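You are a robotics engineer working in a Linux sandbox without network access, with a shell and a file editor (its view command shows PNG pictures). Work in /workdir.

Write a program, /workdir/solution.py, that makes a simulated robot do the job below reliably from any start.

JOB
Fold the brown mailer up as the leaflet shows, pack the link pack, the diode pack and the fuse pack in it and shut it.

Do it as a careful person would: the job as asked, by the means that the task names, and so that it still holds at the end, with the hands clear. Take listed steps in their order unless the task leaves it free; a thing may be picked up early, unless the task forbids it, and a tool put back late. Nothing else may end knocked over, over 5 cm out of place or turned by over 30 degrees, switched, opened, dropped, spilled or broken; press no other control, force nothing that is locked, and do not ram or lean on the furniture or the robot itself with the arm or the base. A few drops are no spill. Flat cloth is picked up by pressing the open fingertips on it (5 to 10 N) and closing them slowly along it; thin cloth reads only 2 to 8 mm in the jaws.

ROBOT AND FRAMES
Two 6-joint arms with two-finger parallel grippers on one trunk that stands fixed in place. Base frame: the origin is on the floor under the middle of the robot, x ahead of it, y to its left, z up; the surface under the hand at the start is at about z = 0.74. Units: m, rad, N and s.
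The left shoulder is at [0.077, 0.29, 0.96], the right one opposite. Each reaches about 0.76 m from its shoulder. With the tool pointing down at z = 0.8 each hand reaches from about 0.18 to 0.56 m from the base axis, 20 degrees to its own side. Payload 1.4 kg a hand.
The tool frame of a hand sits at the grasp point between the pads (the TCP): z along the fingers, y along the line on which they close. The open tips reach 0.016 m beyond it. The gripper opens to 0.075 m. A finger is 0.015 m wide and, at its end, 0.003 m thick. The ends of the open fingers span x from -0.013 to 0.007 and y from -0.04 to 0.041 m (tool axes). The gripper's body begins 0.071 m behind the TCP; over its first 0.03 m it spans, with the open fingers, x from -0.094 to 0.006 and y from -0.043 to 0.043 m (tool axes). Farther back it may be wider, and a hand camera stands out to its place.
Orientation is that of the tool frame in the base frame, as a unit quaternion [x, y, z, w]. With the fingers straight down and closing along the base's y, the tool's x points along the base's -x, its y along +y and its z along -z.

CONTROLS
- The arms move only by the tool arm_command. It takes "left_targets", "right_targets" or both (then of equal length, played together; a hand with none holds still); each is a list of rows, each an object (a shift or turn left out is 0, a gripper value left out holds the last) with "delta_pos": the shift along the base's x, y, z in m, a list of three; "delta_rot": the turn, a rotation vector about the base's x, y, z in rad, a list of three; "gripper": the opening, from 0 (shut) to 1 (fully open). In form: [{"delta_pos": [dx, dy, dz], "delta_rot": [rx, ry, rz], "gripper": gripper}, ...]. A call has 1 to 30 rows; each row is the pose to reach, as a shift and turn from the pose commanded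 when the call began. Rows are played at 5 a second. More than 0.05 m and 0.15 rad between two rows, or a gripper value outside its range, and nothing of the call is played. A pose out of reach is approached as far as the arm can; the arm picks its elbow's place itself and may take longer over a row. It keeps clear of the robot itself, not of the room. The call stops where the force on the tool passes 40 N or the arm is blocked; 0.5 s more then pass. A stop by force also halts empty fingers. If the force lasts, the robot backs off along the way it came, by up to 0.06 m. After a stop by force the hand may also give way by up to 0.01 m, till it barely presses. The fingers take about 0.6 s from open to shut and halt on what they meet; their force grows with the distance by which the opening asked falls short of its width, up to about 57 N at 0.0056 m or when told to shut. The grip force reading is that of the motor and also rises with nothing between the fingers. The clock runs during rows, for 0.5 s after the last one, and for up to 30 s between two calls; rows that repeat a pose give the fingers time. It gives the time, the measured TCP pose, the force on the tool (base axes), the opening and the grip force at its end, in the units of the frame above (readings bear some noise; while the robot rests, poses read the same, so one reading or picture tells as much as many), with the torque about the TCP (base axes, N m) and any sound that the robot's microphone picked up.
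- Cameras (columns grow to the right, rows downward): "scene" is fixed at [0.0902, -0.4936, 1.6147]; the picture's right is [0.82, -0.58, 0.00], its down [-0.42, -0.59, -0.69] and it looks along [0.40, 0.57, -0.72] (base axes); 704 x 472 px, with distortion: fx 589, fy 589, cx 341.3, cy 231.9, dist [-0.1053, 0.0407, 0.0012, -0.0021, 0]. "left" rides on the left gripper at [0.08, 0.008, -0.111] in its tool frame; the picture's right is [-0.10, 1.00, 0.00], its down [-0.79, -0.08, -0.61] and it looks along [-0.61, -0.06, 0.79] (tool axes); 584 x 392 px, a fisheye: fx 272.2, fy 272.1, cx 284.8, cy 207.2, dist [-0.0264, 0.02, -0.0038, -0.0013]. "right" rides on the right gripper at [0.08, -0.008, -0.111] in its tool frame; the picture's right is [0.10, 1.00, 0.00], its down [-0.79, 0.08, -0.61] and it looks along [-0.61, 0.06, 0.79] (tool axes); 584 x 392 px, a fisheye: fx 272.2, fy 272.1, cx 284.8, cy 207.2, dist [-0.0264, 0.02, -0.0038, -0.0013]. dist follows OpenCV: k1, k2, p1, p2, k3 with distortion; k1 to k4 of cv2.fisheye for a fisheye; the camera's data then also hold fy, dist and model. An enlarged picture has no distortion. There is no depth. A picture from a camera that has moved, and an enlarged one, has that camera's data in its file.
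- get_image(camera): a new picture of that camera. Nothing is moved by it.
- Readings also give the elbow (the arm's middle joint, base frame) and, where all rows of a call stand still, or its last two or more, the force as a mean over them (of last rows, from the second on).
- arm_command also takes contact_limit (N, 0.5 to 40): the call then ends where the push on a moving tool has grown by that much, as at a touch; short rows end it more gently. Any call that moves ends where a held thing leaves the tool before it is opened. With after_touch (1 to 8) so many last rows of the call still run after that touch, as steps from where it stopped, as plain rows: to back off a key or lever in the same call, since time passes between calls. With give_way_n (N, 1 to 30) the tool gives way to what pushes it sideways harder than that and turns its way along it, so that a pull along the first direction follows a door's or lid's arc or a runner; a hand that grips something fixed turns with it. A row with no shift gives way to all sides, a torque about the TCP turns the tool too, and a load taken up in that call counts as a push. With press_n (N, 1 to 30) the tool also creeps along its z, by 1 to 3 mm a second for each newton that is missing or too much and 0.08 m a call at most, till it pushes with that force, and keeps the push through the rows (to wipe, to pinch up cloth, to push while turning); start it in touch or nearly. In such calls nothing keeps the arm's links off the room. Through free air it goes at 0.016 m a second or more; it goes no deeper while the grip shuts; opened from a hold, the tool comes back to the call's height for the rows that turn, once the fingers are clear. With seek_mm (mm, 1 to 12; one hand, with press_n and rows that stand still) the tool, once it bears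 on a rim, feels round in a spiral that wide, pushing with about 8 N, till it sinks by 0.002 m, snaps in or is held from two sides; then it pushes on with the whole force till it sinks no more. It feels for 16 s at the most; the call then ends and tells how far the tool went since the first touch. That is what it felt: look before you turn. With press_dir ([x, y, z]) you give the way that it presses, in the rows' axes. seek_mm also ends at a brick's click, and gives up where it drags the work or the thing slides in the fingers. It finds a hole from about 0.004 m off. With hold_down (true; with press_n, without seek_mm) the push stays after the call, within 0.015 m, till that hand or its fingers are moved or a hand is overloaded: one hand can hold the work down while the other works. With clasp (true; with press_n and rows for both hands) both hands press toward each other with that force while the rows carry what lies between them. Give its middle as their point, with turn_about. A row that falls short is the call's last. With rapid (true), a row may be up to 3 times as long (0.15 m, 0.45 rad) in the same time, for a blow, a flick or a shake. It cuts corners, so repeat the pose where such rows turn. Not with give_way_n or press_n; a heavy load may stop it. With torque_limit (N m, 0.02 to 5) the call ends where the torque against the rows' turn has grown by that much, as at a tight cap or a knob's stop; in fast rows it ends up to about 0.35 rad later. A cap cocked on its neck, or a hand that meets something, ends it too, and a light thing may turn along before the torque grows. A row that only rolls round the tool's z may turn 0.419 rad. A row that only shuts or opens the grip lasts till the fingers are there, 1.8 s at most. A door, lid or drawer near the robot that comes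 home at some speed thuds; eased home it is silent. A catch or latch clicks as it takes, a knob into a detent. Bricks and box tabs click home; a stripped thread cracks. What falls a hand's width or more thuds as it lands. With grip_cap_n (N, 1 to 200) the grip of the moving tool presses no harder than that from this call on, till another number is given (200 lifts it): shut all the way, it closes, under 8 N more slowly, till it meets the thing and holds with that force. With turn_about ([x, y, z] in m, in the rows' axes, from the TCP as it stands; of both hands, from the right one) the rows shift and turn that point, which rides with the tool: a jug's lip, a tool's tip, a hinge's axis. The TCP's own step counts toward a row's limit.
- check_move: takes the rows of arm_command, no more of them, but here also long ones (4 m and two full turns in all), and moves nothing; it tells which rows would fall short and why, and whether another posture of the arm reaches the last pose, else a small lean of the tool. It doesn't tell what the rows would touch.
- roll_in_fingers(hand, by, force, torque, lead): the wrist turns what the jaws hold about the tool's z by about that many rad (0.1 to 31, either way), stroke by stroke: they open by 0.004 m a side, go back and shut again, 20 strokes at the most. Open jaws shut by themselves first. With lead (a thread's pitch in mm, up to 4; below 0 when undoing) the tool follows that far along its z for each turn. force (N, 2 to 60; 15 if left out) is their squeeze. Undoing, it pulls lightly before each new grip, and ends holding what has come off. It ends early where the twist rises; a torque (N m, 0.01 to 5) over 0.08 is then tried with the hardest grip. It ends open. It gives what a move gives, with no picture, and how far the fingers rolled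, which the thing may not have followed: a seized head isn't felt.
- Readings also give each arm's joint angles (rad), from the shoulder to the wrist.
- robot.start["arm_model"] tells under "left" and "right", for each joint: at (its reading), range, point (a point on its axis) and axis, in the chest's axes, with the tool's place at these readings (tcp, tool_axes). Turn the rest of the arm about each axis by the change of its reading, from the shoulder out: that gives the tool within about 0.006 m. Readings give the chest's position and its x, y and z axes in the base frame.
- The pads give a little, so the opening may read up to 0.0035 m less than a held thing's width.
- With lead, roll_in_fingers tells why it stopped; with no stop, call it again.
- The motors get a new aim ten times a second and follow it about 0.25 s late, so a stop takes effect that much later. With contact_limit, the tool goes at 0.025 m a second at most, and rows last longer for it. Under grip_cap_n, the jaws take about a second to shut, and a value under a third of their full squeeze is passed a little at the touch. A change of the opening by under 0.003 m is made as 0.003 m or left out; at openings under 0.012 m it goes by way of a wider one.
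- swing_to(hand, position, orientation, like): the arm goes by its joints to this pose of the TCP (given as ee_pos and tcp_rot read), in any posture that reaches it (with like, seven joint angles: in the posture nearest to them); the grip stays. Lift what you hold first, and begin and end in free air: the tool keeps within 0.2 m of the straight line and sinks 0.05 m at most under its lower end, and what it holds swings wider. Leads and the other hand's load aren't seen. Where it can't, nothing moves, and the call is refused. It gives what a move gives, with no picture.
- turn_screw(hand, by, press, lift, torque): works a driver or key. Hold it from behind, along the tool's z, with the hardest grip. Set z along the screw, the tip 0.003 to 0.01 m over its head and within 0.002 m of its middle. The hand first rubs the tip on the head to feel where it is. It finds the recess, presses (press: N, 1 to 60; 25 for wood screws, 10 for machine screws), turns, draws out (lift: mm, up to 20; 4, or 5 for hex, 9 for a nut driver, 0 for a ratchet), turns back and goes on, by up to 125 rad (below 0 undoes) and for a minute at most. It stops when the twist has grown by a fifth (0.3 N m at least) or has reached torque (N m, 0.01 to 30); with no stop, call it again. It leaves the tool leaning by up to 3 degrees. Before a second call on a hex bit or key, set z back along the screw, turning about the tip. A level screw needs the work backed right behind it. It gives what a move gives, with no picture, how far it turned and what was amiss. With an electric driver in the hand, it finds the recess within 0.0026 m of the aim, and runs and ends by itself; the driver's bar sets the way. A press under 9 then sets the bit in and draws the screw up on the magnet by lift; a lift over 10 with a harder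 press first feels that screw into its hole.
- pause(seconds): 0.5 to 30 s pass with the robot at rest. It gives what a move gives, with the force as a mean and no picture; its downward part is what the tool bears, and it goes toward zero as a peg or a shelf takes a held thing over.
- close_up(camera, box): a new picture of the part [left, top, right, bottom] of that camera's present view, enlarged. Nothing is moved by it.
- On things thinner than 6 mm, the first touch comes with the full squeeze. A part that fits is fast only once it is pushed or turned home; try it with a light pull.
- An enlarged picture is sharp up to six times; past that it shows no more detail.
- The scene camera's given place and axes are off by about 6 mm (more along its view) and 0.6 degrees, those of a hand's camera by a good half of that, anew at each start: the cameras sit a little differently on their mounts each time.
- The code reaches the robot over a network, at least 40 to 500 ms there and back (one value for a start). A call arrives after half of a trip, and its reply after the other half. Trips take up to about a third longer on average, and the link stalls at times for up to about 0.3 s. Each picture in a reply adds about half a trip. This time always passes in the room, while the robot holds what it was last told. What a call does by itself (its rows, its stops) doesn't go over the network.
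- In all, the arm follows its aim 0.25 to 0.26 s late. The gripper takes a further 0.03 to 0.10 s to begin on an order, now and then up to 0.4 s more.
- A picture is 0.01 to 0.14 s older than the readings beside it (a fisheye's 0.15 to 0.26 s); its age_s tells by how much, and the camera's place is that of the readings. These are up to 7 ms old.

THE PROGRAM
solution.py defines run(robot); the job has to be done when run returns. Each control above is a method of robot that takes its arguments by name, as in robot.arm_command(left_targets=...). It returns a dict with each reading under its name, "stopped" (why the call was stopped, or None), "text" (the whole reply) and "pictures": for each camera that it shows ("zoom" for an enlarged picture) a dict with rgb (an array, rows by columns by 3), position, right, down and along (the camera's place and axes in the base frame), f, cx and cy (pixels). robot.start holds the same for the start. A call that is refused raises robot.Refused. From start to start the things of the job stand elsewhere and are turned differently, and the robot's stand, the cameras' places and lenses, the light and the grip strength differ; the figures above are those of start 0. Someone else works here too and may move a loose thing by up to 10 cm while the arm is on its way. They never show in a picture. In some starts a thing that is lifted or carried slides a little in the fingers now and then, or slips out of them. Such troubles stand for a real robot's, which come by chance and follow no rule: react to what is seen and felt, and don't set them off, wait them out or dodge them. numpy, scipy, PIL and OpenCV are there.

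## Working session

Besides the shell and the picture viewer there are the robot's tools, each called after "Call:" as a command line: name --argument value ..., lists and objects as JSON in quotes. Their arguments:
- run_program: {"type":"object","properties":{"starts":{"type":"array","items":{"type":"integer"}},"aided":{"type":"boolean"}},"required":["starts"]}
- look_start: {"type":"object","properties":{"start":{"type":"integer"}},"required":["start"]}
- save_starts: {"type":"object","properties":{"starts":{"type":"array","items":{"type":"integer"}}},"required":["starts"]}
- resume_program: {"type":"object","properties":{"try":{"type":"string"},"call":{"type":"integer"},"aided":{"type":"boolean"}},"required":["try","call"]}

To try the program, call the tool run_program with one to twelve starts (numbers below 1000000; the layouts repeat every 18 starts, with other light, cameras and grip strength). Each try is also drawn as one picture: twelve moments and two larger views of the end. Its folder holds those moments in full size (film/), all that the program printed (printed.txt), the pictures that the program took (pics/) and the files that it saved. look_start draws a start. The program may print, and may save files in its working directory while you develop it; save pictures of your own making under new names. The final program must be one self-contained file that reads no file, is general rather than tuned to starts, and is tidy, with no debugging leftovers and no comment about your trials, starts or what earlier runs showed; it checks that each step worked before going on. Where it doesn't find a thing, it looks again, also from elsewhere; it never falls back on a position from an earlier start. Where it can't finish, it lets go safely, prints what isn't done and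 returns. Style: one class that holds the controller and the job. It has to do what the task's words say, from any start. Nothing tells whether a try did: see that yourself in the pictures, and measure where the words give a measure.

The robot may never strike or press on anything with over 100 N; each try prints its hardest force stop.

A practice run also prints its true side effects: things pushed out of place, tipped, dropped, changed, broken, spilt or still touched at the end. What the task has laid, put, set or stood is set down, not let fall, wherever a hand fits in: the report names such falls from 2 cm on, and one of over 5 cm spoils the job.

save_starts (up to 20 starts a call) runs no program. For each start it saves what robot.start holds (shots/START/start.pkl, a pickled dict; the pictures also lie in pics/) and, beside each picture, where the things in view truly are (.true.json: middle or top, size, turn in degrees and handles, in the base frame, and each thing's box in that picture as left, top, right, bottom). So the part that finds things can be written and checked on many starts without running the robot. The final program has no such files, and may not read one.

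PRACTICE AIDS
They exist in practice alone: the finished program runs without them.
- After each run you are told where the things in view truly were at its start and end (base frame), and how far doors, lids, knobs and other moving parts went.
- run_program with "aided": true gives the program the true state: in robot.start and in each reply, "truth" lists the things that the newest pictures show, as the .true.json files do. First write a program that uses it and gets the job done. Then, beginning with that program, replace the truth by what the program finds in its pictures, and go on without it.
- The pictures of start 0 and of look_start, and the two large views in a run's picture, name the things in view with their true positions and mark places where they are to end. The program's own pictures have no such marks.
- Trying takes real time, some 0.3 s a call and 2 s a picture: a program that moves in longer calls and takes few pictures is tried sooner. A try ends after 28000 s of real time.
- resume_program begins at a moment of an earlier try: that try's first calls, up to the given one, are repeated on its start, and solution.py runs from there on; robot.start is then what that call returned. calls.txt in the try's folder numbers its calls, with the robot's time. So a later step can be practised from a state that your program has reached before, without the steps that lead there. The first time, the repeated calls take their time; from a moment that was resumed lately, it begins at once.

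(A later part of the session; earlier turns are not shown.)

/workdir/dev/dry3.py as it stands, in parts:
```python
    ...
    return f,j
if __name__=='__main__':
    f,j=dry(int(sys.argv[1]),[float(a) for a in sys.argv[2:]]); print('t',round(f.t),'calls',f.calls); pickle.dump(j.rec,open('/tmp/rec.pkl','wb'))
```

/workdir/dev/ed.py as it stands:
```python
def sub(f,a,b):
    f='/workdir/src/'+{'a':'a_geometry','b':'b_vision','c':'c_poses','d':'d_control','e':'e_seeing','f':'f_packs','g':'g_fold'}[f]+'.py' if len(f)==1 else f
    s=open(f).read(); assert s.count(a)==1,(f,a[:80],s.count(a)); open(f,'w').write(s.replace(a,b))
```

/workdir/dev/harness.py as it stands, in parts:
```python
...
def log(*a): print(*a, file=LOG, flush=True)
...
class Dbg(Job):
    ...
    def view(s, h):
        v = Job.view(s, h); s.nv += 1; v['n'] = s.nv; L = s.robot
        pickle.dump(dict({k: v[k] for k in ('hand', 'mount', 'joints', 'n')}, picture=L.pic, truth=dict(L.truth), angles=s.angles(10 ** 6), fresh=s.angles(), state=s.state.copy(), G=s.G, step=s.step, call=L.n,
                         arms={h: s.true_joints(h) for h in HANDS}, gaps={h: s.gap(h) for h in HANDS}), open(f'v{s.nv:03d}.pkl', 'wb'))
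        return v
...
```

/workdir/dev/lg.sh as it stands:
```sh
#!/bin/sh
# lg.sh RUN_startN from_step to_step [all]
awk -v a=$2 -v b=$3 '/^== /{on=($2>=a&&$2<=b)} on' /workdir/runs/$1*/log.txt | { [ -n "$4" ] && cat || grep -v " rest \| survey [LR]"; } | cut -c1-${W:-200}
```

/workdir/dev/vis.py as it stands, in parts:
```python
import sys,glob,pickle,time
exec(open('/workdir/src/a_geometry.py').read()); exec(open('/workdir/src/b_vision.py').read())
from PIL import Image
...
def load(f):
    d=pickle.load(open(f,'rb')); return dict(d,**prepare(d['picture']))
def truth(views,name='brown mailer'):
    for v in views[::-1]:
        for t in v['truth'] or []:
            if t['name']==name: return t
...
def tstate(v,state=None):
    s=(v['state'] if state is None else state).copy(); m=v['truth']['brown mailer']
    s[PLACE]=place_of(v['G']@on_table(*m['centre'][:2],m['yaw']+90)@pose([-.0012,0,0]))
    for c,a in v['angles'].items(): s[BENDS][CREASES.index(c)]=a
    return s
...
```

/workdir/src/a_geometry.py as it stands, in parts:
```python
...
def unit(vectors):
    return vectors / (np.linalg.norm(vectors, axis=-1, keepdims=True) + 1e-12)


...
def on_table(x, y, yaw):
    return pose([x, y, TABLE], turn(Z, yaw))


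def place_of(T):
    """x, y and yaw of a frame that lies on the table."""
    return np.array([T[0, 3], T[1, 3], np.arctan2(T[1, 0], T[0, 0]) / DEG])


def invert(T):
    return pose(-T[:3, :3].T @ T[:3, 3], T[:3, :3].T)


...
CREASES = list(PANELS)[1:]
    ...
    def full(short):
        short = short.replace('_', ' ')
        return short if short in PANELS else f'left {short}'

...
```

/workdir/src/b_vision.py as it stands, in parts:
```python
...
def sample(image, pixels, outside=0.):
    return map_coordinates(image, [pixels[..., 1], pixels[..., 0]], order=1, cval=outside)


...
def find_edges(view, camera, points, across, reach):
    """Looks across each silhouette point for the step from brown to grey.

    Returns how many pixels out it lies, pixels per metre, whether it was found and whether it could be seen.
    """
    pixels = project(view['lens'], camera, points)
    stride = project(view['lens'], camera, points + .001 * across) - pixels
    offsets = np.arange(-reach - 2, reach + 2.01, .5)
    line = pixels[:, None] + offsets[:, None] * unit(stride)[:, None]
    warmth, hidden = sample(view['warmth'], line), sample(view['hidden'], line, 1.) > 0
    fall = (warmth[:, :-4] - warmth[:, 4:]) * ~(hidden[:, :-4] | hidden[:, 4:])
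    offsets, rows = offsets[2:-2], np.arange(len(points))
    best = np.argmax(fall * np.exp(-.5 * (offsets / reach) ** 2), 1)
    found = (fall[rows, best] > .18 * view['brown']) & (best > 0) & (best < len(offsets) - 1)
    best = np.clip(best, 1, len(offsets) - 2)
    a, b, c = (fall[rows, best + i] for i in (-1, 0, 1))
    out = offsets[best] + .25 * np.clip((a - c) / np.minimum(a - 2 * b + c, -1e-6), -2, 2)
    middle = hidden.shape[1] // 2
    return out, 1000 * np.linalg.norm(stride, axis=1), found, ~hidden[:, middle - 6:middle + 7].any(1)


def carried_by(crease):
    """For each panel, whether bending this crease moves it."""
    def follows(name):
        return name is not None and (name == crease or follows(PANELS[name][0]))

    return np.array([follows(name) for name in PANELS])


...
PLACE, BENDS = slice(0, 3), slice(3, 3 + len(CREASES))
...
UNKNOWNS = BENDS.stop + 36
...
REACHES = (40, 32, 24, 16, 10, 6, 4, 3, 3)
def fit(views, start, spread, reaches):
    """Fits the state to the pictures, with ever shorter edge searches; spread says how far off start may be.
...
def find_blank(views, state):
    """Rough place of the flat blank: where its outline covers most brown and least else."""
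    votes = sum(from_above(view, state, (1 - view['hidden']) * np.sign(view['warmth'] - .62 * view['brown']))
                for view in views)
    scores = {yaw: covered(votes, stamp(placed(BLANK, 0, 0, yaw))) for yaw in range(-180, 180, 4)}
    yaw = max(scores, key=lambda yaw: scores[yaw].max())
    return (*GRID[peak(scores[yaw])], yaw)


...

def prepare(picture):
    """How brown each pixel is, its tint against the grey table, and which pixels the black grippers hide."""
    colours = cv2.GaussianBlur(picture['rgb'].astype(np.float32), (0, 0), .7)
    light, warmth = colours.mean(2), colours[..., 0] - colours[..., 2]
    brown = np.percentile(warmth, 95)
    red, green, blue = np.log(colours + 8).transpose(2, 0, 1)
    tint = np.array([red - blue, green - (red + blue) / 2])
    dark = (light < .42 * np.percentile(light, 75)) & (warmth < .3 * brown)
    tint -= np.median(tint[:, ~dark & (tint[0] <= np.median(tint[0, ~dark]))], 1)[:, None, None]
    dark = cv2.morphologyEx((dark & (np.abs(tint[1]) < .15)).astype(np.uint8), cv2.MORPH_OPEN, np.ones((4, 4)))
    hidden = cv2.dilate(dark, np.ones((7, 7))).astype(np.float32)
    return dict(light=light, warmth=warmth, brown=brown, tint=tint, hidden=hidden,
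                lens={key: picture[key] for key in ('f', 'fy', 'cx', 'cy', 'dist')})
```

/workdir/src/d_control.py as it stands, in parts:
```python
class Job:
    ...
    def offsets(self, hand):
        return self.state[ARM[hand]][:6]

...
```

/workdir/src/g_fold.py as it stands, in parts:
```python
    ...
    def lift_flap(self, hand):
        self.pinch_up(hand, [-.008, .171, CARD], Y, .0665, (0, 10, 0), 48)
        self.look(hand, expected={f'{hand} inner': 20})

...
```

View /workdir/pics/m1.png

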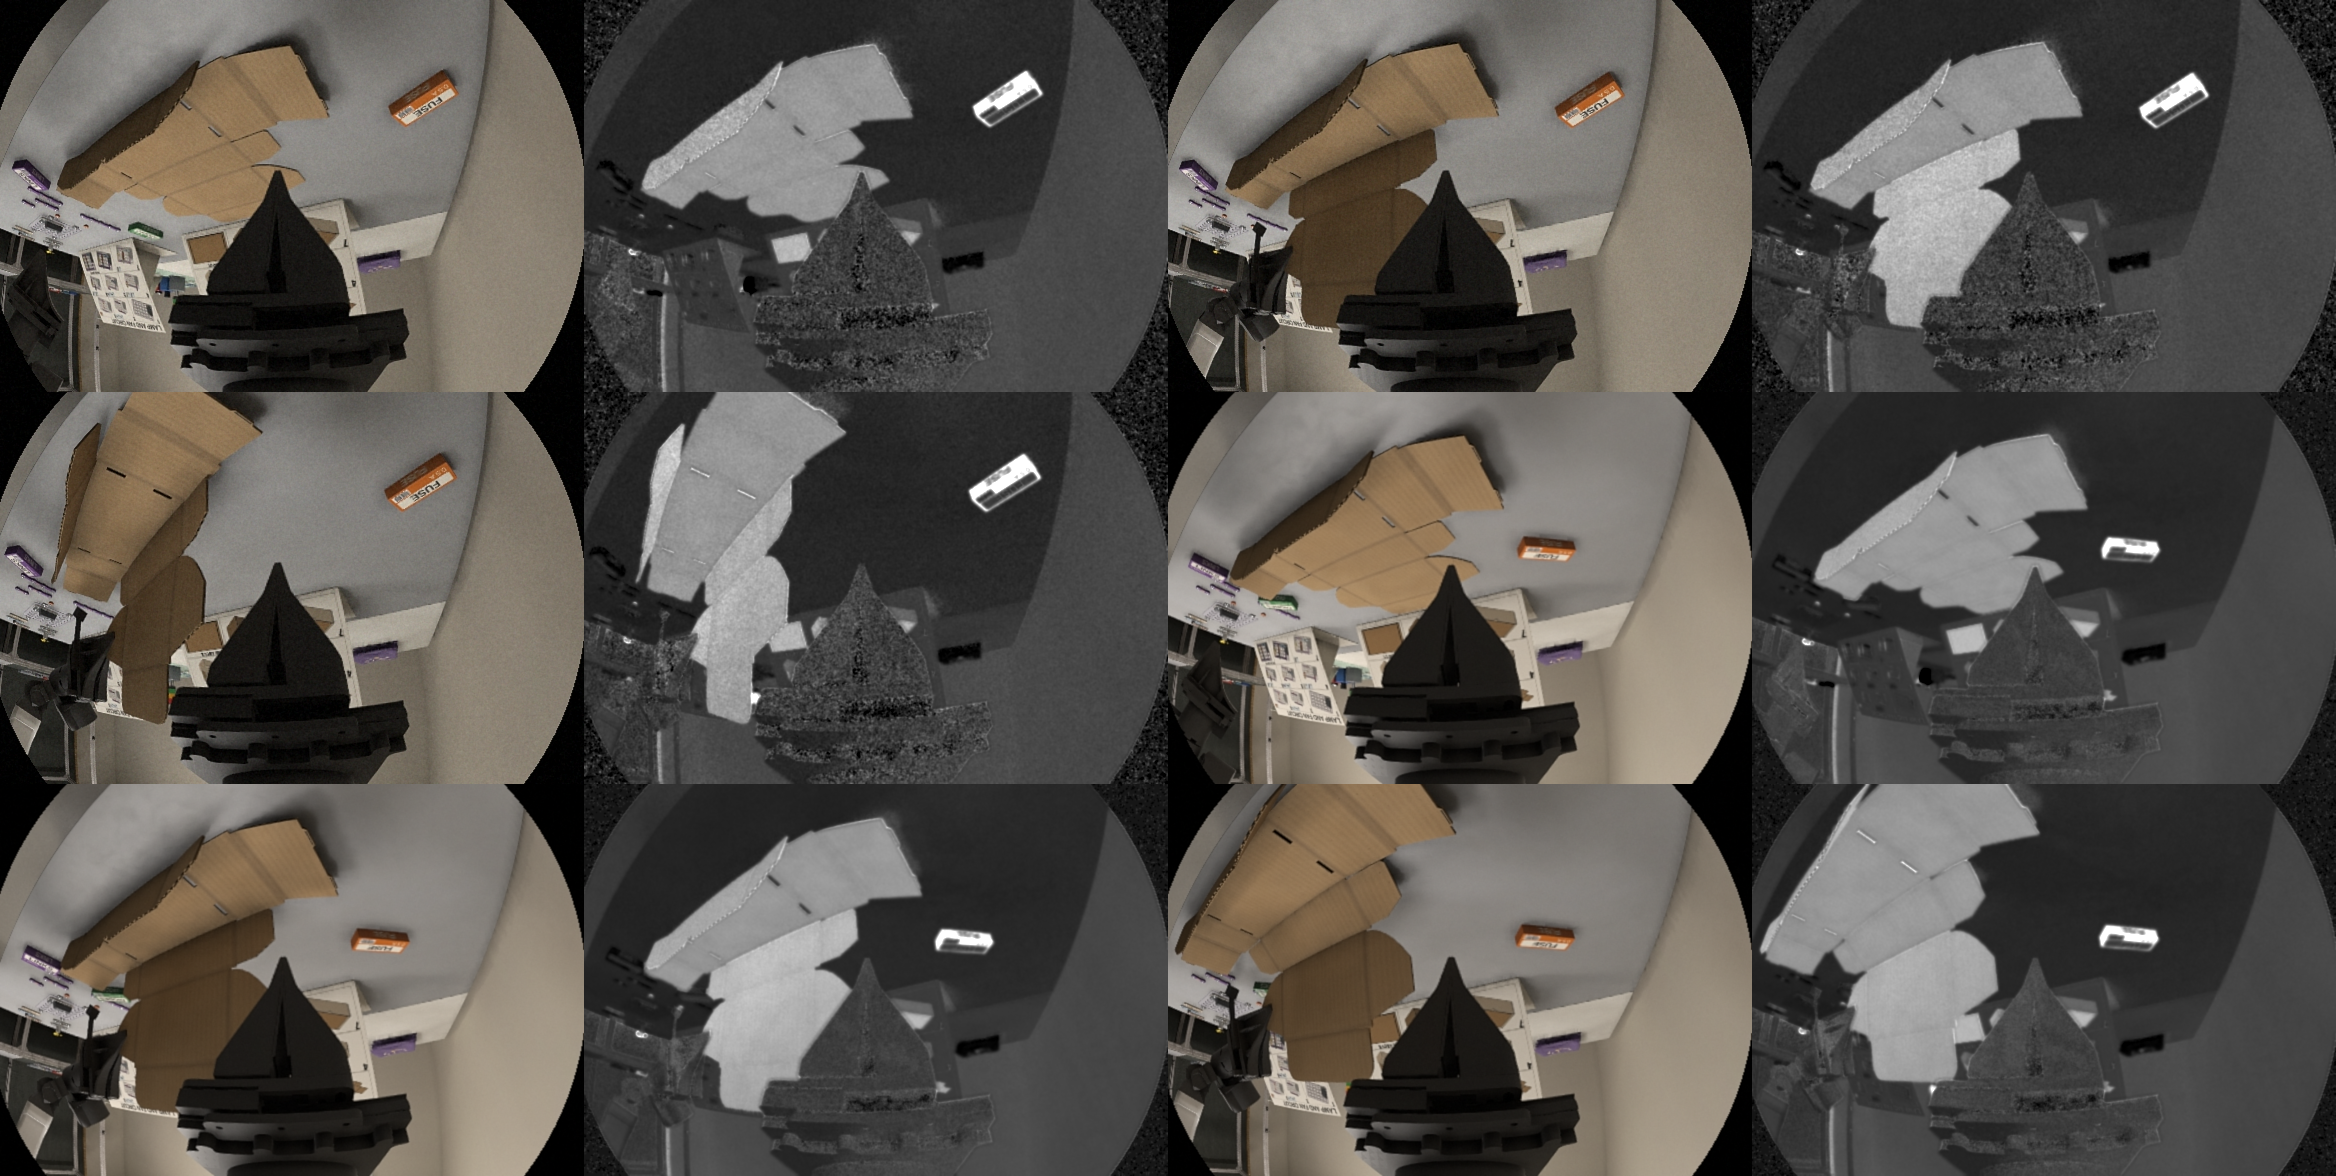

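```bash
cd /workdir; cp -r src /tmp/src_old; cat > /tmp/e.py <<'E'
exec(open('/workdir/dev/ed.py').read())
s=open('/workdir/src/b_vision.py').read()
a=s.index("    offsets = np.arange(-reach - 2"); b=s.index("def carried_by")
s=s[:a]+'''    offsets, rows = np.arange(-reach - 2, reach + 2.01, .5), np.arange(len(points))
    line = pixels[:, None] + offsets[:, None] * unit(stride)[:, None]
    brown, hidden = sample(view['brown'], line), sample(view['hidden'], line, 1.) > 0
    before, last, first, after = brown[:, :-7], brown[:, 3:-4], brown[:, 4:-3], brown[:, 7:]
    steps = (last > 0) & (first <= 0) & (before - after > .25) & ~hidden[:, :-7] & ~hidden[:, 7:]
    out = offsets[3:-4] + .5 * last / np.maximum(last - first, 1e-6)
    best, middle = np.where(steps, np.abs(out), np.inf).argmin(1), len(offsets) // 2
    return (np.where(steps, out, reach)[rows, best], 1000 * np.linalg.norm(stride, axis=1), steps.any(1),
            ~hidden[:, middle - 6:middle + 7].any(1))


'''+s[b:]
a=s.index("def prepare(")
s=s[:a]+'''def prepare(picture):
    """Each pixel's tint against the grey table, whether it is brown (above zero) and whether a black gripper hides it."""
    colours = cv2.GaussianBlur(picture['rgb'].astype(np.float32), (0, 0), .7)
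    red, green, blue = np.log(colours + 8).transpose(2, 0, 1)
    light, tint = colours.mean(2), np.array([red - blue, green - (red + blue) / 2])
    dark = light < .42 * np.percentile(light, 75)
    tint -= np.median(tint[:, ~dark & (tint[0] <= np.median(tint[0, ~dark]))], 1)[:, None, None]
    black = dark & (cv2.blur(tint[0], (3, 3)) < .35) & (np.abs(tint[1]) < .15)
    black = cv2.morphologyEx(black.astype(np.uint8), cv2.MORPH_OPEN, np.ones((4, 4)))
    return dict(light=light, tint=tint, brown=tint[0] - .36, hidden=cv2.dilate(black, np.ones((7, 7))).astype(np.float32),
                lens={key: picture[key] for key in ('f', 'fy', 'cx', 'cy', 'dist')})


'''
s=s.replace("np.sign(view['warmth'] - .62 * view['brown'])","np.sign(view['brown'])")
open('/workdir/src/b_vision.py','w').write(s)
E
python3 /tmp/e.py
cat > dev/vt.py <<'E'
# vt.py RUNGLOB... : replays every locate offline
exec(open('/workdir/dev/vis.py').read())
ABBR={c:(''.join(w[0] for w in c.split()) if ' ' in c else c) for c in CREASES}
def replay(f):
    L=pickle.load(open(f,'rb')); d=f.rsplit('/',1)[0]; views=[load(f'{d}/v{n:03d}.pkl') for n in L['views']]
    start=L['before'].copy(); spread=np.r_[.015,.015,4,np.full(len(CREASES),3),np.full(UNKNOWNS-BENDS.stop,1e-5)]
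    for c,a in L['expected'].items(): start[BENDS][CREASES.index(c)],spread[BENDS][CREASES.index(c)]=a,10
    st,sd,ag,ins=fit(views,start,spread,REACHES); t=tstate(views[-1],start); e=place_of(invert(on_table(*st[PLACE]))@on_table(*t[PLACE]))
    fresh={**views[0]['fresh'],**views[-1]['fresh']}
    print(f[14:-4],L['step'][:16],np.round(e*[1e3,1e3,1],1),'was',np.round(place_of(invert(on_table(*start[PLACE]))@on_table(*t[PLACE]))*[1e3,1e3,1]),f'{ag.sum()/ins.sum():.2f} of {ins.sum():.0f}',views[-1]['truth']['brown mailer'].get('tilt') or '',' '.join(f'{ABBR[c]}={a:.0f}/{st[BENDS][CREASES.index(c)]:.0f}' for c,a in fresh.items() if abs(a-st[BENDS][CREASES.index(c)])>3))
    return views,st
if __name__=='__main__':
    for g in sys.argv[1:]:
        for f in sorted(glob.glob(f'/workdir/runs/{g}*/loc*.pkl')): replay(f)
E
python3 dev/vt.py 062; cat > /tmp/b.py <<'E'
exec(open('/workdir/dev/vis.py').read())
for d in sorted(glob.glob('/workdir/runs/05[3-8]*'))+sorted(glob.glob('/workdir/runs/062*')):
    fs=sorted(glob.glob(d+'/v0*.pkl'))[:14]
    if not fs: print(d,'none', [f.split('/')[-1] for f in glob.glob(d+'/*.pkl')][:4]); continue
    vs=[load(f) for f in fs]
    print(d[14:],len(vs),[np.round(np.percentile(v['tint'][0][(v['brown']>0)&(v['hidden']==0)],[25,50,75]),2).tolist() for v in vs[:2]])
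E
python3 /tmp/b.py
```

```text
062_start12/loc019 bring the blank [-1.8  0.6 -0.4] was [-0. -0. -0.] 0.45 of 310  
062_start12/loc021 bring the blank [-2.4  2.2 -0.3] was [ 1.  2. -0.] 0.35 of 443  
062_start12/loc023 lift the left fl [-2.4  3.6  0.6] was [0. 1. 1.] 0.32 of 215  
062_start12/loc024 lift the right f [-2.1 -1.  -0.7] was [-1. -3.  0.] 0.39 of 225  ro=0/-3
062_start12/loc025 lift the front [ 0.1 -0.1 -1.2] was [-3.  1. -1.] 0.42 of 189  
062_start12/loc026 raise the front [-2.3  0.6 -0.3] was [2. 2. 0.] 0.66 of 413  ro=0/-3
062_start12/loc028 raise the back [20.7 -2.7 -0.8] was [-8.  4.  0.] 0.32 of 117 8 front=87/97 back=7/25 lbe=0/-3
062_start12/loc029 raise the back [-3.   3.4 -0.6] was [ 0. -0.  0.] 0.90 of 225  rw=7/2
062_start12/loc030 shift [-2.3  2.1 -0.3] was [-16.  -0.  -2.] 0.62 of 217  back=67/104 lid=18/0 rw=4/11
062_start12/loc031 left ears [-79.9 -14.    5.4] was [-86. -17.   3.] 0.03 of 255 7 back=39/69 lid=43/20 li=22/18
062_start12/loc032 left ears [-0.7  2.8  0.3] was [-17.   4.  -2.] 0.51 of 217 14 back=36/25 lid=50/46 li=22/18 rbe=1/-3
062_start3/loc017 bring the blank [ 0.2  1.7 -0.1] was [0. 0. 0.] 0.54 of 226  
062_start3/loc019 bring the blank [-1.3  1.3  0.3] was [-1. -7.  1.] 0.46 of 440  
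062_start3/loc021 lift the left fl [-1.5  3.9 -0.1] was [1. 1. 1.] 0.43 of 218  lo=-0/-3
062_start3/loc022 lift the right f [-0.9 -2.4 -0.5] was [ 1. -3.  0.] 0.50 of 224  
062_start3/loc023 lift the front [-0.6  0.3 -0.1] was [ 4.  3. -1.] 0.62 of 185  
062_start3/loc024 raise the front [-1.3 -0.1 -0.4] was [2. 1. 0.] 0.75 of 411  
062_start3/loc026 raise the back [-4.2  8.6  1.4] was [-2.  4.  1.] 0.05 of 63 8 front=87/98 back=8/28 lid=10/13 lfe=-13/-9 rfe=-13/-8
062_start3/loc027 raise the back [-0.6  2.7 -0.2] was [ 1. -0. -0.] 0.90 of 223  lfe=-13/-10 rfe=-13/-10 rw=5/2
062_start3/loc028 shift [-1.3  2.1  0.2] was [-9.  0. -1.] 0.91 of 216 1 lid=13/8 rfe=-13/-9 rbe=0/-3 rw=5/2
062_start3/loc029 left ears [ -5.8 -11.   13.6] was [-32. -27.  19.] 0.12 of 251 2 back=79/71 lid=8/14 li=20/17 rw=25/3
062_start3/loc030 left ears [ 3. -5.  1.] was [-25. -22.  14.] 0.62 of 173 2 lid=15/11 lbe=27/77 rw=39/27
062_start5/loc017 bring the blank [ 1.4 -2.5  0. ] was [-0.  0.  0.] 0.43 of 279  
062_start5/loc019 bring the blank [-0.7 -4.7 -0.4] was [-7. 11. -3.] 0.42 of 448  
062_start5/loc021 bring the blank [-1.4 -4.4  0.1] was [ 0. -2. -0.] 0.52 of 222  lo=0/-4
062_start5/loc023 bring the blank [-3.5 -2.6 -0.7] was [ 1. -1. -1.] 0.38 of 449  lo=0/-3 ro=0/-4
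062_start5/loc025 lift the left fl [-2.7  0.6  0.4] was [-0.  1.  0.] 0.27 of 232  li=6/9 rbe=0/-3
062_start5/loc026 lift the left fl [-0.3  0.7  0.6] was [ 0. -0.  1.] 0.31 of 219  rfe=0/-3 rbe=0/-4
062_start5/loc027 lift the right f [-0.1 -3.2 -0.7] was [-1. -4.  0.] 0.48 of 222  ro=0/-3
062_start5/loc028 lift the front [-1.3 -2.8 -0.5] was [ 0. -1. -0.] 0.55 of 219  lfe=0/-3
062_start5/loc029 lift the front [-1.6 -2.2 -0.5] was [-1. -0. -0.] 0.54 of 215  lfe=0/-4
062_start5/loc030 lift the front [-1.7 -2.9 -0.3] was [-1. -1. -0.] 0.50 of 219  lfe=0/-4
/workdir/runs/053_start1 none []
/workdir/runs/053_start12 none []
/workdir/runs/053_start15 none []
/workdir/runs/053_start17 none []
/workdir/runs/053_start2 none []
/workdir/runs/053_start5 none []
/workdir/runs/053_start8 none []
/workdir/runs/053_start9 none []
054_start5 14 [[0.39, 0.4, 0.41], [0.43, 0.44, 0.45]]
055_start1 14 [[0.42, 0.43, 0.44], [0.43, 0.44, 0.45]]
055_start12 14 [[0.42, 0.43, 0.44], [0.43, 0.44, 0.45]]
055_start15 14 [[0.4, 0.41, 0.42], [0.42, 0.44, 0.45]]
055_start2 14 [[0.43, 0.44, 0.45], [0.43, 0.44, 0.45]]
/workdir/runs/056_start2 none []
/workdir/runs/057_start5 none []
/workdir/runs/058_start5 none []
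062_start12 14 [[0.42, 0.43, 0.44], [0.43, 0.44, 0.45]]
062_start3 14 [[0.4, 0.42, 0.43], [0.43, 0.44, 0.45]]
062_start5 14 [[0.39, 0.4, 0.41], [0.43, 0.44, 0.45]]
```

```bash
cd /workdir; sed -i 's/brown=tint\[0\] - .36/brown=tint[0] - .23/; s/(before - after > .25)/(before - after > .17)/; s/(cv2.blur(tint\[0\], (3, 3)) < .35)/(cv2.blur(tint[0], (3, 3)) < .3)/' src/b_vision.py; python3 dev/vt.py 062
```

```text
062_start12/loc019 bring the blank [-1.3 -0.2 -0. ] was [-0. -0. -0.] 0.99 of 312  
062_start12/loc021 bring the blank [-0.6  0.5 -0.2] was [ 1.  2. -0.] 1.00 of 442  
062_start12/loc023 lift the left fl [-0.2  1.2  0.2] was [0. 1. 1.] 0.99 of 217  
062_start12/loc024 lift the right f [ 0.7  1.6 -0.1] was [-1. -3.  0.] 0.99 of 224  
062_start12/loc025 lift the front [ 1.8  2.4 -0.7] was [-3.  1. -1.] 0.99 of 194  
062_start12/loc026 raise the front [-0.7  0.6 -0.2] was [2. 2. 0.] 0.99 of 427  
062_start12/loc028 raise the back [-7.6  4.2 -0.7] was [-8.  4.  0.] 0.59 of 76 8 front=87/98 back=7/26 lid=10/2 lbe=0/-3
062_start12/loc029 raise the back [-0.6  1.7 -0.6] was [ 0. -0.  0.] 0.99 of 220  
062_start12/loc030 shift [-0.2 -0.8 -0.5] was [-16.  -0.  -2.] 0.72 of 215  back=67/104 lid=18/-0 rw=4/11
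062_start12/loc031 left ears [-72.4  -1.   -1. ] was [-86. -17.   3.] 0.06 of 265 7 back=39/71 lid=43/21 li=22/18
062_start12/loc032 left ears [0.  0.1 0.3] was [-17.   4.  -2.] 0.67 of 214 14 back=36/26 lid=50/46 li=22/18
062_start3/loc017 bring the blank [-0.5  0.1 -0.1] was [0. 0. 0.] 1.00 of 224  
062_start3/loc019 bring the blank [-0.1  0.1  0.6] was [-1. -7.  1.] 1.00 of 438  
062_start3/loc021 lift the left fl [0.9 0.9 0.1] was [1. 1. 1.] 1.00 of 217  
062_start3/loc022 lift the right f [1.6 0.6 0. ] was [ 1. -3.  0.] 1.00 of 224  
062_start3/loc023 lift the front [1.5 2.8 0.2] was [ 4.  3. -1.] 0.99 of 188  
062_start3/loc024 raise the front [ 0.6  0.6 -0.2] was [2. 1. 0.] 1.00 of 448  
062_start3/loc026 raise the back [-10.   -3.5   2.2] was [-2.  4.  1.] 0.40 of 120 8 front=87/98 back=8/26 lid=10/0 lfe=-13/-9 rfe=-13/-8 rw=22/25
062_start3/loc027 raise the back [ 1.8  0.9 -0.1] was [ 1. -0. -0.] 1.00 of 218  lfe=-13/-10 rfe=-13/-9
062_start3/loc028 shift [ 0.7 -0.   0. ] was [-9.  0. -1.] 0.95 of 216 1 back=73/77 lid=13/7 rw=5/2
062_start3/loc029 left ears [-8.1 -7.9 13.5] was [-32. -27.  19.] 0.12 of 254 2 back=79/72 lid=8/14 li=20/17 rw=25/4
062_start3/loc030 left ears [ 2.  -8.9  0.1] was [-25. -22.  14.] 0.69 of 169 2 lid=15/11 lbe=27/77 rw=39/27
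062_start5/loc017 bring the blank [ 0.2 -1.3 -0. ] was [-0.  0.  0.] 0.99 of 276  
062_start5/loc019 bring the blank [ 0.4 -2.  -0.3] was [-7. 11. -3.] 1.00 of 447  
062_start5/loc021 bring the blank [-1.6 -1.4 -0.2] was [ 0. -2. -0.] 0.98 of 223  
062_start5/loc023 bring the blank [-1.2 -1.3 -0.5] was [ 1. -1. -1.] 1.00 of 445  
062_start5/loc025 lift the left fl [-0.7 -1.5  0.1] was [-0.  1.  0.] 1.00 of 233  
062_start5/loc026 lift the left fl [-0.5 -1.1  0.3] was [ 0. -0.  1.] 1.00 of 219  
062_start5/loc027 lift the right f [ 1.7 -0.6 -0.2] was [-1. -4.  0.] 1.00 of 225  
062_start5/loc028 lift the front [ 0.9  0.2 -0. ] was [ 0. -1. -0.] 0.99 of 219  
062_start5/loc029 lift the front [0.3 0.7 0. ] was [-1. -0. -0.] 0.99 of 217  
062_start5/loc030 lift the front [ 0.2 -0.2  0.1] was [-1. -1. -0.] 0.99 of 218  
```

```bash
cd /workdir; W=170 dev/lg.sh 062_start5 1 5 | grep -v "drag\|hover" | head -70; W=230 dev/lg.sh 062_start3 7 7
```

```text
== 1 make room call 21 t 29
  site [0.335 0.09  0.   ]
  slide link pack [ 0.401 -0.199 27.   ] right [ 0.016 -0.016]
  pack link pack [ 0.401 -0.198 27.   ] true (array([ 0.399, -0.202,  0.748]), 27.0, 0, '(231,-287,8)')
  pack link pack [ 0.415 -0.212 27.   ] true (array([ 0.415, -0.216,  0.748]), 27.0, 0, '(252,-292,8)')
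== 2 bring the blank call 29 t 48
  30 t50 bring L(486,241,76)e(2,5,3)g0.0f[-8,0,0] R(349,-1,69)e(-2,1,-4)g0.0f[-5,6,-1] box(-0,0)0 
  LOC v17 [  0.341   0.163 -29.588] 0.1s off(0,-1)-0.1 
  LOC v19 [ 0.327  0.103 -2.349] 0.1s off(0,-2)-0.3 
  40 t67 bring L(418,229,68)e(-2,-5,-5)g0.0f[-6,2,0] R(410,36,68)e(1,0,-5)g0.0f[-7,4,0] box(0,-2)-0 
  LOC v21 [ 0.329  0.102 -2.507] 0.1s off(-2,-1)-0.2 
  LOC v23 [ 0.337  0.09  -0.181] 0.1s off(-1,-1)-0.5 
== 3 lift the left flap call 49 t 78
  50 t81 pinch_up L(-16,212,41)e(-8,2,-5)g75.1f[-3,1,-1] box(-1,-1)-1 
  51 t83 pinch_up L(-15,211,12)e(-7,2,-2)g75.1f[0,0,2] box(-1,-1)-1 
  52 t85 pinch_up L(-14,211,5)e(-6,2,-1)g74.5f[-1,2,20] box(-1,-1)-1 
  53 t86 pinch_up L(-18,211,-0)e(-4,1,-2)g74.5f[0,-4,28] box(-1,-1)-1 
  54 t88 pinch_up L(-16,212,1)e(-3,6,-1)g67.7f[1,4,24] box(-1,3)-1 
  55 t94 pinch_up L(-15,175,1)e(-1,-21,-28)g0.0f[-1,2,15] box(-0,4)0 li=6
  56 t97 pinch_up L(-2,203,69)e(12,-4,6)g74.5f[-1,-1,-2] box(-0,1)0 li=6
  LOC v25 [0.337 0.092 0.176] 0.1s off(-1,-1)0.1 li=6/7
  59 t102 pinch_up L(-12,208,39)e(-4,-1,-7)g75.1f[-2,1,1] box(-1,-1)0 li=6
  60 t103 pinch_up L(-13,210,9)e(-5,1,-4)g75.1f[0,2,2] box(-1,-1)0 li=6
  61 t106 pinch_up L(-12,210,5)e(-4,0,-1)g74.5f[1,2,19] box(-1,-1)0 li=6
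  62 t107 pinch_up L(-15,211,-1)e(-3,1,-2)g74.5f[-1,-4,29] box(-1,-1)0 li=6
  63 t110 pinch_up L(-15,210,0)e(-3,4,-1)g65.6f[3,2,24] box(-1,3)0 li=6
  64 t114 pinch_up L(-12,195,23)e(-0,1,-5)g59.2f[-2,5,24] box(-1,2)0 li=56
  65 t117 pinch_up L(-2,202,70)e(9,-4,6)g75.1f[-1,-1,-2] box(0,-0)1 li=25
  LOC v26 [0.338 0.092 0.987] 0.1s off(-0,-1)0.3 li=25/25
== 4 lift the right flap call 67 t 120
  68 t122 pinch_up R(-10,215,43)e(-2,6,-3)g75.1f[-4,2,-1] box(-0,-1)0 li=25
  69 t124 pinch_up R(-11,216,12)e(-3,6,-2)g75.1f[1,0,3] box(-0,-1)0 li=25
  70 t126 pinch_up R(-11,214,5)e(-3,5,-0)g74.8f[-2,2,20] box(-0,-1)0 li=25
  71 t128 pinch_up R(-12,213,1)e(-1,1,-0)g70.4f[2,-5,17] box(-0,-2)0 li=25
  72 t129 pinch_up R(-12,211,0)e(-2,3,-1)g60.2f[0,5,23] box(-0,-4)0 li=25 rt=-1 ri=1
  73 t134 pinch_up R(-13,196,23)e(-2,-1,-3)g59.2f[-3,6,24] box(-0,-4)0 li=25 ri=49
  74 t137 pinch_up R(-8,210,64)e(3,-1,1)g75.1f[-1,0,-3] box(-1,-4)0 li=25 ri=21
  LOC v27 [0.335 0.089 1.495] 0.1s off(1,-1)-0.2 ri=21/20
== 5 lift the front call 76 t 140
  77 t143 pinch_up R(-93,62,43)e(-2,2,-3)g75.1f[-4,4,1] box(1,-1)-0 li=25 ri=21
  78 t144 pinch_up R(-94,62,11)e(-4,2,-2)g75.1f[0,-1,2] box(1,-1)-0 li=25 ri=21
  79 t146 pinch_up R(-91,62,6)e(-1,2,0)g74.5f[-5,3,20] box(1,-1)-0 li=25 ri=21
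  80 t148 pinch_up R(-90,64,3)e(1,3,2)g74.5f[-4,-3,19] box(1,-1)-0 li=25 ri=21
  81 t150 pinch_up R(-85,66,0)e(3,4,-1)g63.2f[-8,2,27] box(1,-1)-0 li=25 ri=21
  82 t154 pinch_up R(-55,63,2)e(21,1,-24)g0.0f[-4,2,17] box(0,-1)-0 front=1 li=25 ri=21
  83 t158 pinch_up R(-85,60,67)e(3,-2,3)g74.8f[-1,0,-2] box(0,-1)-0 li=25 ri=21
  LOC v28 [0.335 0.089 1.367] 0.0s off(0,-0)-0.1 
  86 t165 pinch_up R(-93,61,42)e(-3,1,-3)g75.1f[-3,5,1] box(0,-0)-0 li=25 ri=21
  87 t166 pinch_up R(-95,62,12)e(-5,2,-1)g75.1f[0,0,1] box(0,-0)-0 li=25 ri=21
  88 t168 pinch_up R(-92,62,6)e(-2,2,-0)g74.5f[-2,1,18] box(0,-0)-0 li=25 ri=21
  89 t170 pinch_up R(-90,64,3)e(2,2,1)g74.5f[-3,-3,19] box(0,-0)-0 li=25 ri=21
  90 t172 pinch_up R(-86,65,0)e(3,4,-1)g63.2f[-8,1,26] box(0,-0)-0 li=25 ri=21
  91 t176 pinch_up R(-55,62,1)e(22,0,-24)g0.0f[-1,1,18] box(-1,-0)-0 li=25 ri=21
  92 t180 pinch_up R(-87,60,64)e(2,-2,1)g74.8f[1,1,-2] box(-1,-0)-0 li=25 ri=21
  LOC v29 [0.335 0.088 1.312] 0.1s off(-0,0)-0.0 
  95 t187 pinch_up R(-91,64,41)e(-1,4,-5)g74.8f[-3,4,1] box(-0,0)-0 li=25 ri=21
  96 t188 pinch_up R(-91,62,12)e(-0,2,-2)g74.8f[2,0,2] box(-0,0)-0 li=25 ri=21
  97 t190 pinch_up R(-88,63,6)e(2,3,0)g74.5f[-2,1,20] box(-0,0)-0 li=25 ri=21
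  98 t192 pinch_up R(-87,65,3)e(1,3,2)g74.5f[-4,-3,19] box(-0,0)-0 li=25 ri=21
  99 t194 pinch_up R(-84,66,3)e(2,3,1)g66.3f[-6,2,23] box(-0,0)-0 li=25 ri=21
  100 t198 pinch_up R(-52,63,2)e(23,1,-25)g0.0f[-4,2,17] box(-1,-1)-0 li=25 ri=21
  101 t202 pinch_up R(-81,60,67)e(4,-3,3)g75.1f[0,1,-2] box(-1,-1)-0 li=25 ri=21
  LOC v30 [0.334 0.088 1.244] 0.0s off(-0,-0)0.1 
END lift the front 103 205.0  box(-0,-0)0 li=25 ri=21
== 7 raise the back call 77 t 142
  78 t145 raise_back R(177,179,87)e(1,5,-7)g59.5f[-9,-1,0] L(-59,64,91)e(-3,4,-5)g45.4f[-4,3,0] box(0,0)-0 front=87 lfe=-13 li=20 ri=20
  79 t146 raise_back L(-64,66,40)e(-8,6,-6)g45.4f[1,1,2] box(0,0)-0 front=87 lfe=-13 li=20 rfe=-13 ri=20
  80 t148 grip L(-58,63,41)e(-2,3,-5)g2.5f[0,1,2] box(-1,-0)-0 front=90 lfe=-13 li=20 rfe=-13 ri=20
  81 t150 raise_back L(-46,62,145)e(1,2,-1)g2.5f[-6,0,-2] R(175,169,42)e(-1,0,3)g59.5f[-1,1,3] box(-1,-0)-0 tilt18 front=83 back=1 lfe=-13 li=20 ri=20
  82 t152 raise_back R(175,113,39)e(-1,-1,5)g59.5f[0,0,2] box(-2,-0)-0 tilt18 front=83 back=1 lid=1 lfe=-13 li=20
  83 t154 raise_back L(-60,65,42)e(-4,5,-4)g2.5f[0,2,5] R(167,111,61)e(5,3,-1)g59.7f[-11,1,2] box(-3,4)1 tilt11 front=101 back=1 lid=1 lfe=-13 li=20 rw=4
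  84 t156 grip R(162,110,64)e(0,1,1)g2.1f[-8,1,2] box(0,3)1 tilt8 front=98 back=7 lid=12 lfe=-13 li=20 rw=23
  85 t160 raise_back L(-8,2,88)e(-0,2,-0)g0.0f[-4,4,0] box(-2,4)1 tilt8 front=87 back=8 lid=10 lfe=-13 rfe=-13 rw=22
  LOC v26 [ 0.385  0.055 -0.338] 0.1s off(-8,-3)1.6 BAD front=87/98! back=8/28! lid=10/-2! lfe=-13/-9 rfe=-13/-8 rw=22/25
  87 t163 pin L(-11,3,0)e(-3,3,-3)g0.0f[0,0,20] box(1,-0)-0 front=87 back=22 lid=4 lfe=-13 lo=1 rfe=-13 rw=23
  88 t167 raise_back R(73,118,114)e(3,1,-5)g2.1f[6,0,5] box(1,-0)-0 front=87 back=78 lid=4 lfe=-13 lo=1 rfe=-13 rw=8
  89 t170 unpin L(1,-7,95)e(9,-7,7)g0.0f[-1,-1,-3] box(1,-0)-0 front=87 back=78 lid=5 rfe=-13 ri=20 rw=8
  90 t171 raise_back L(-37,200,123)e(3,0,3)g0.0f[6,-1,0] box(1,-0)-0 lid=5 lfe=-13 li=20 ri=20 rw=8
  91 t173 steady R(62,118,112)e(1,1,-7)g2.1f[5,-1,12] box(1,-0)-0 lid=6 lfe=-13 li=20 rfe=-13 ri=20 rw=6
  LOC v27 [0.413 0.045 5.535] 0.1s off(-35,9)-4.3 BAD back=82/104! lid=6/-9! lfe=-13/-9 rw=5/4
  94 t176 steady R(65,119,112)e(4,2,-7)g2.1f[0,1,16] box(0,0)-0 back=81 lid=7 lfe=-13 li=20 rfe=-13 ri=20 rw=6
```

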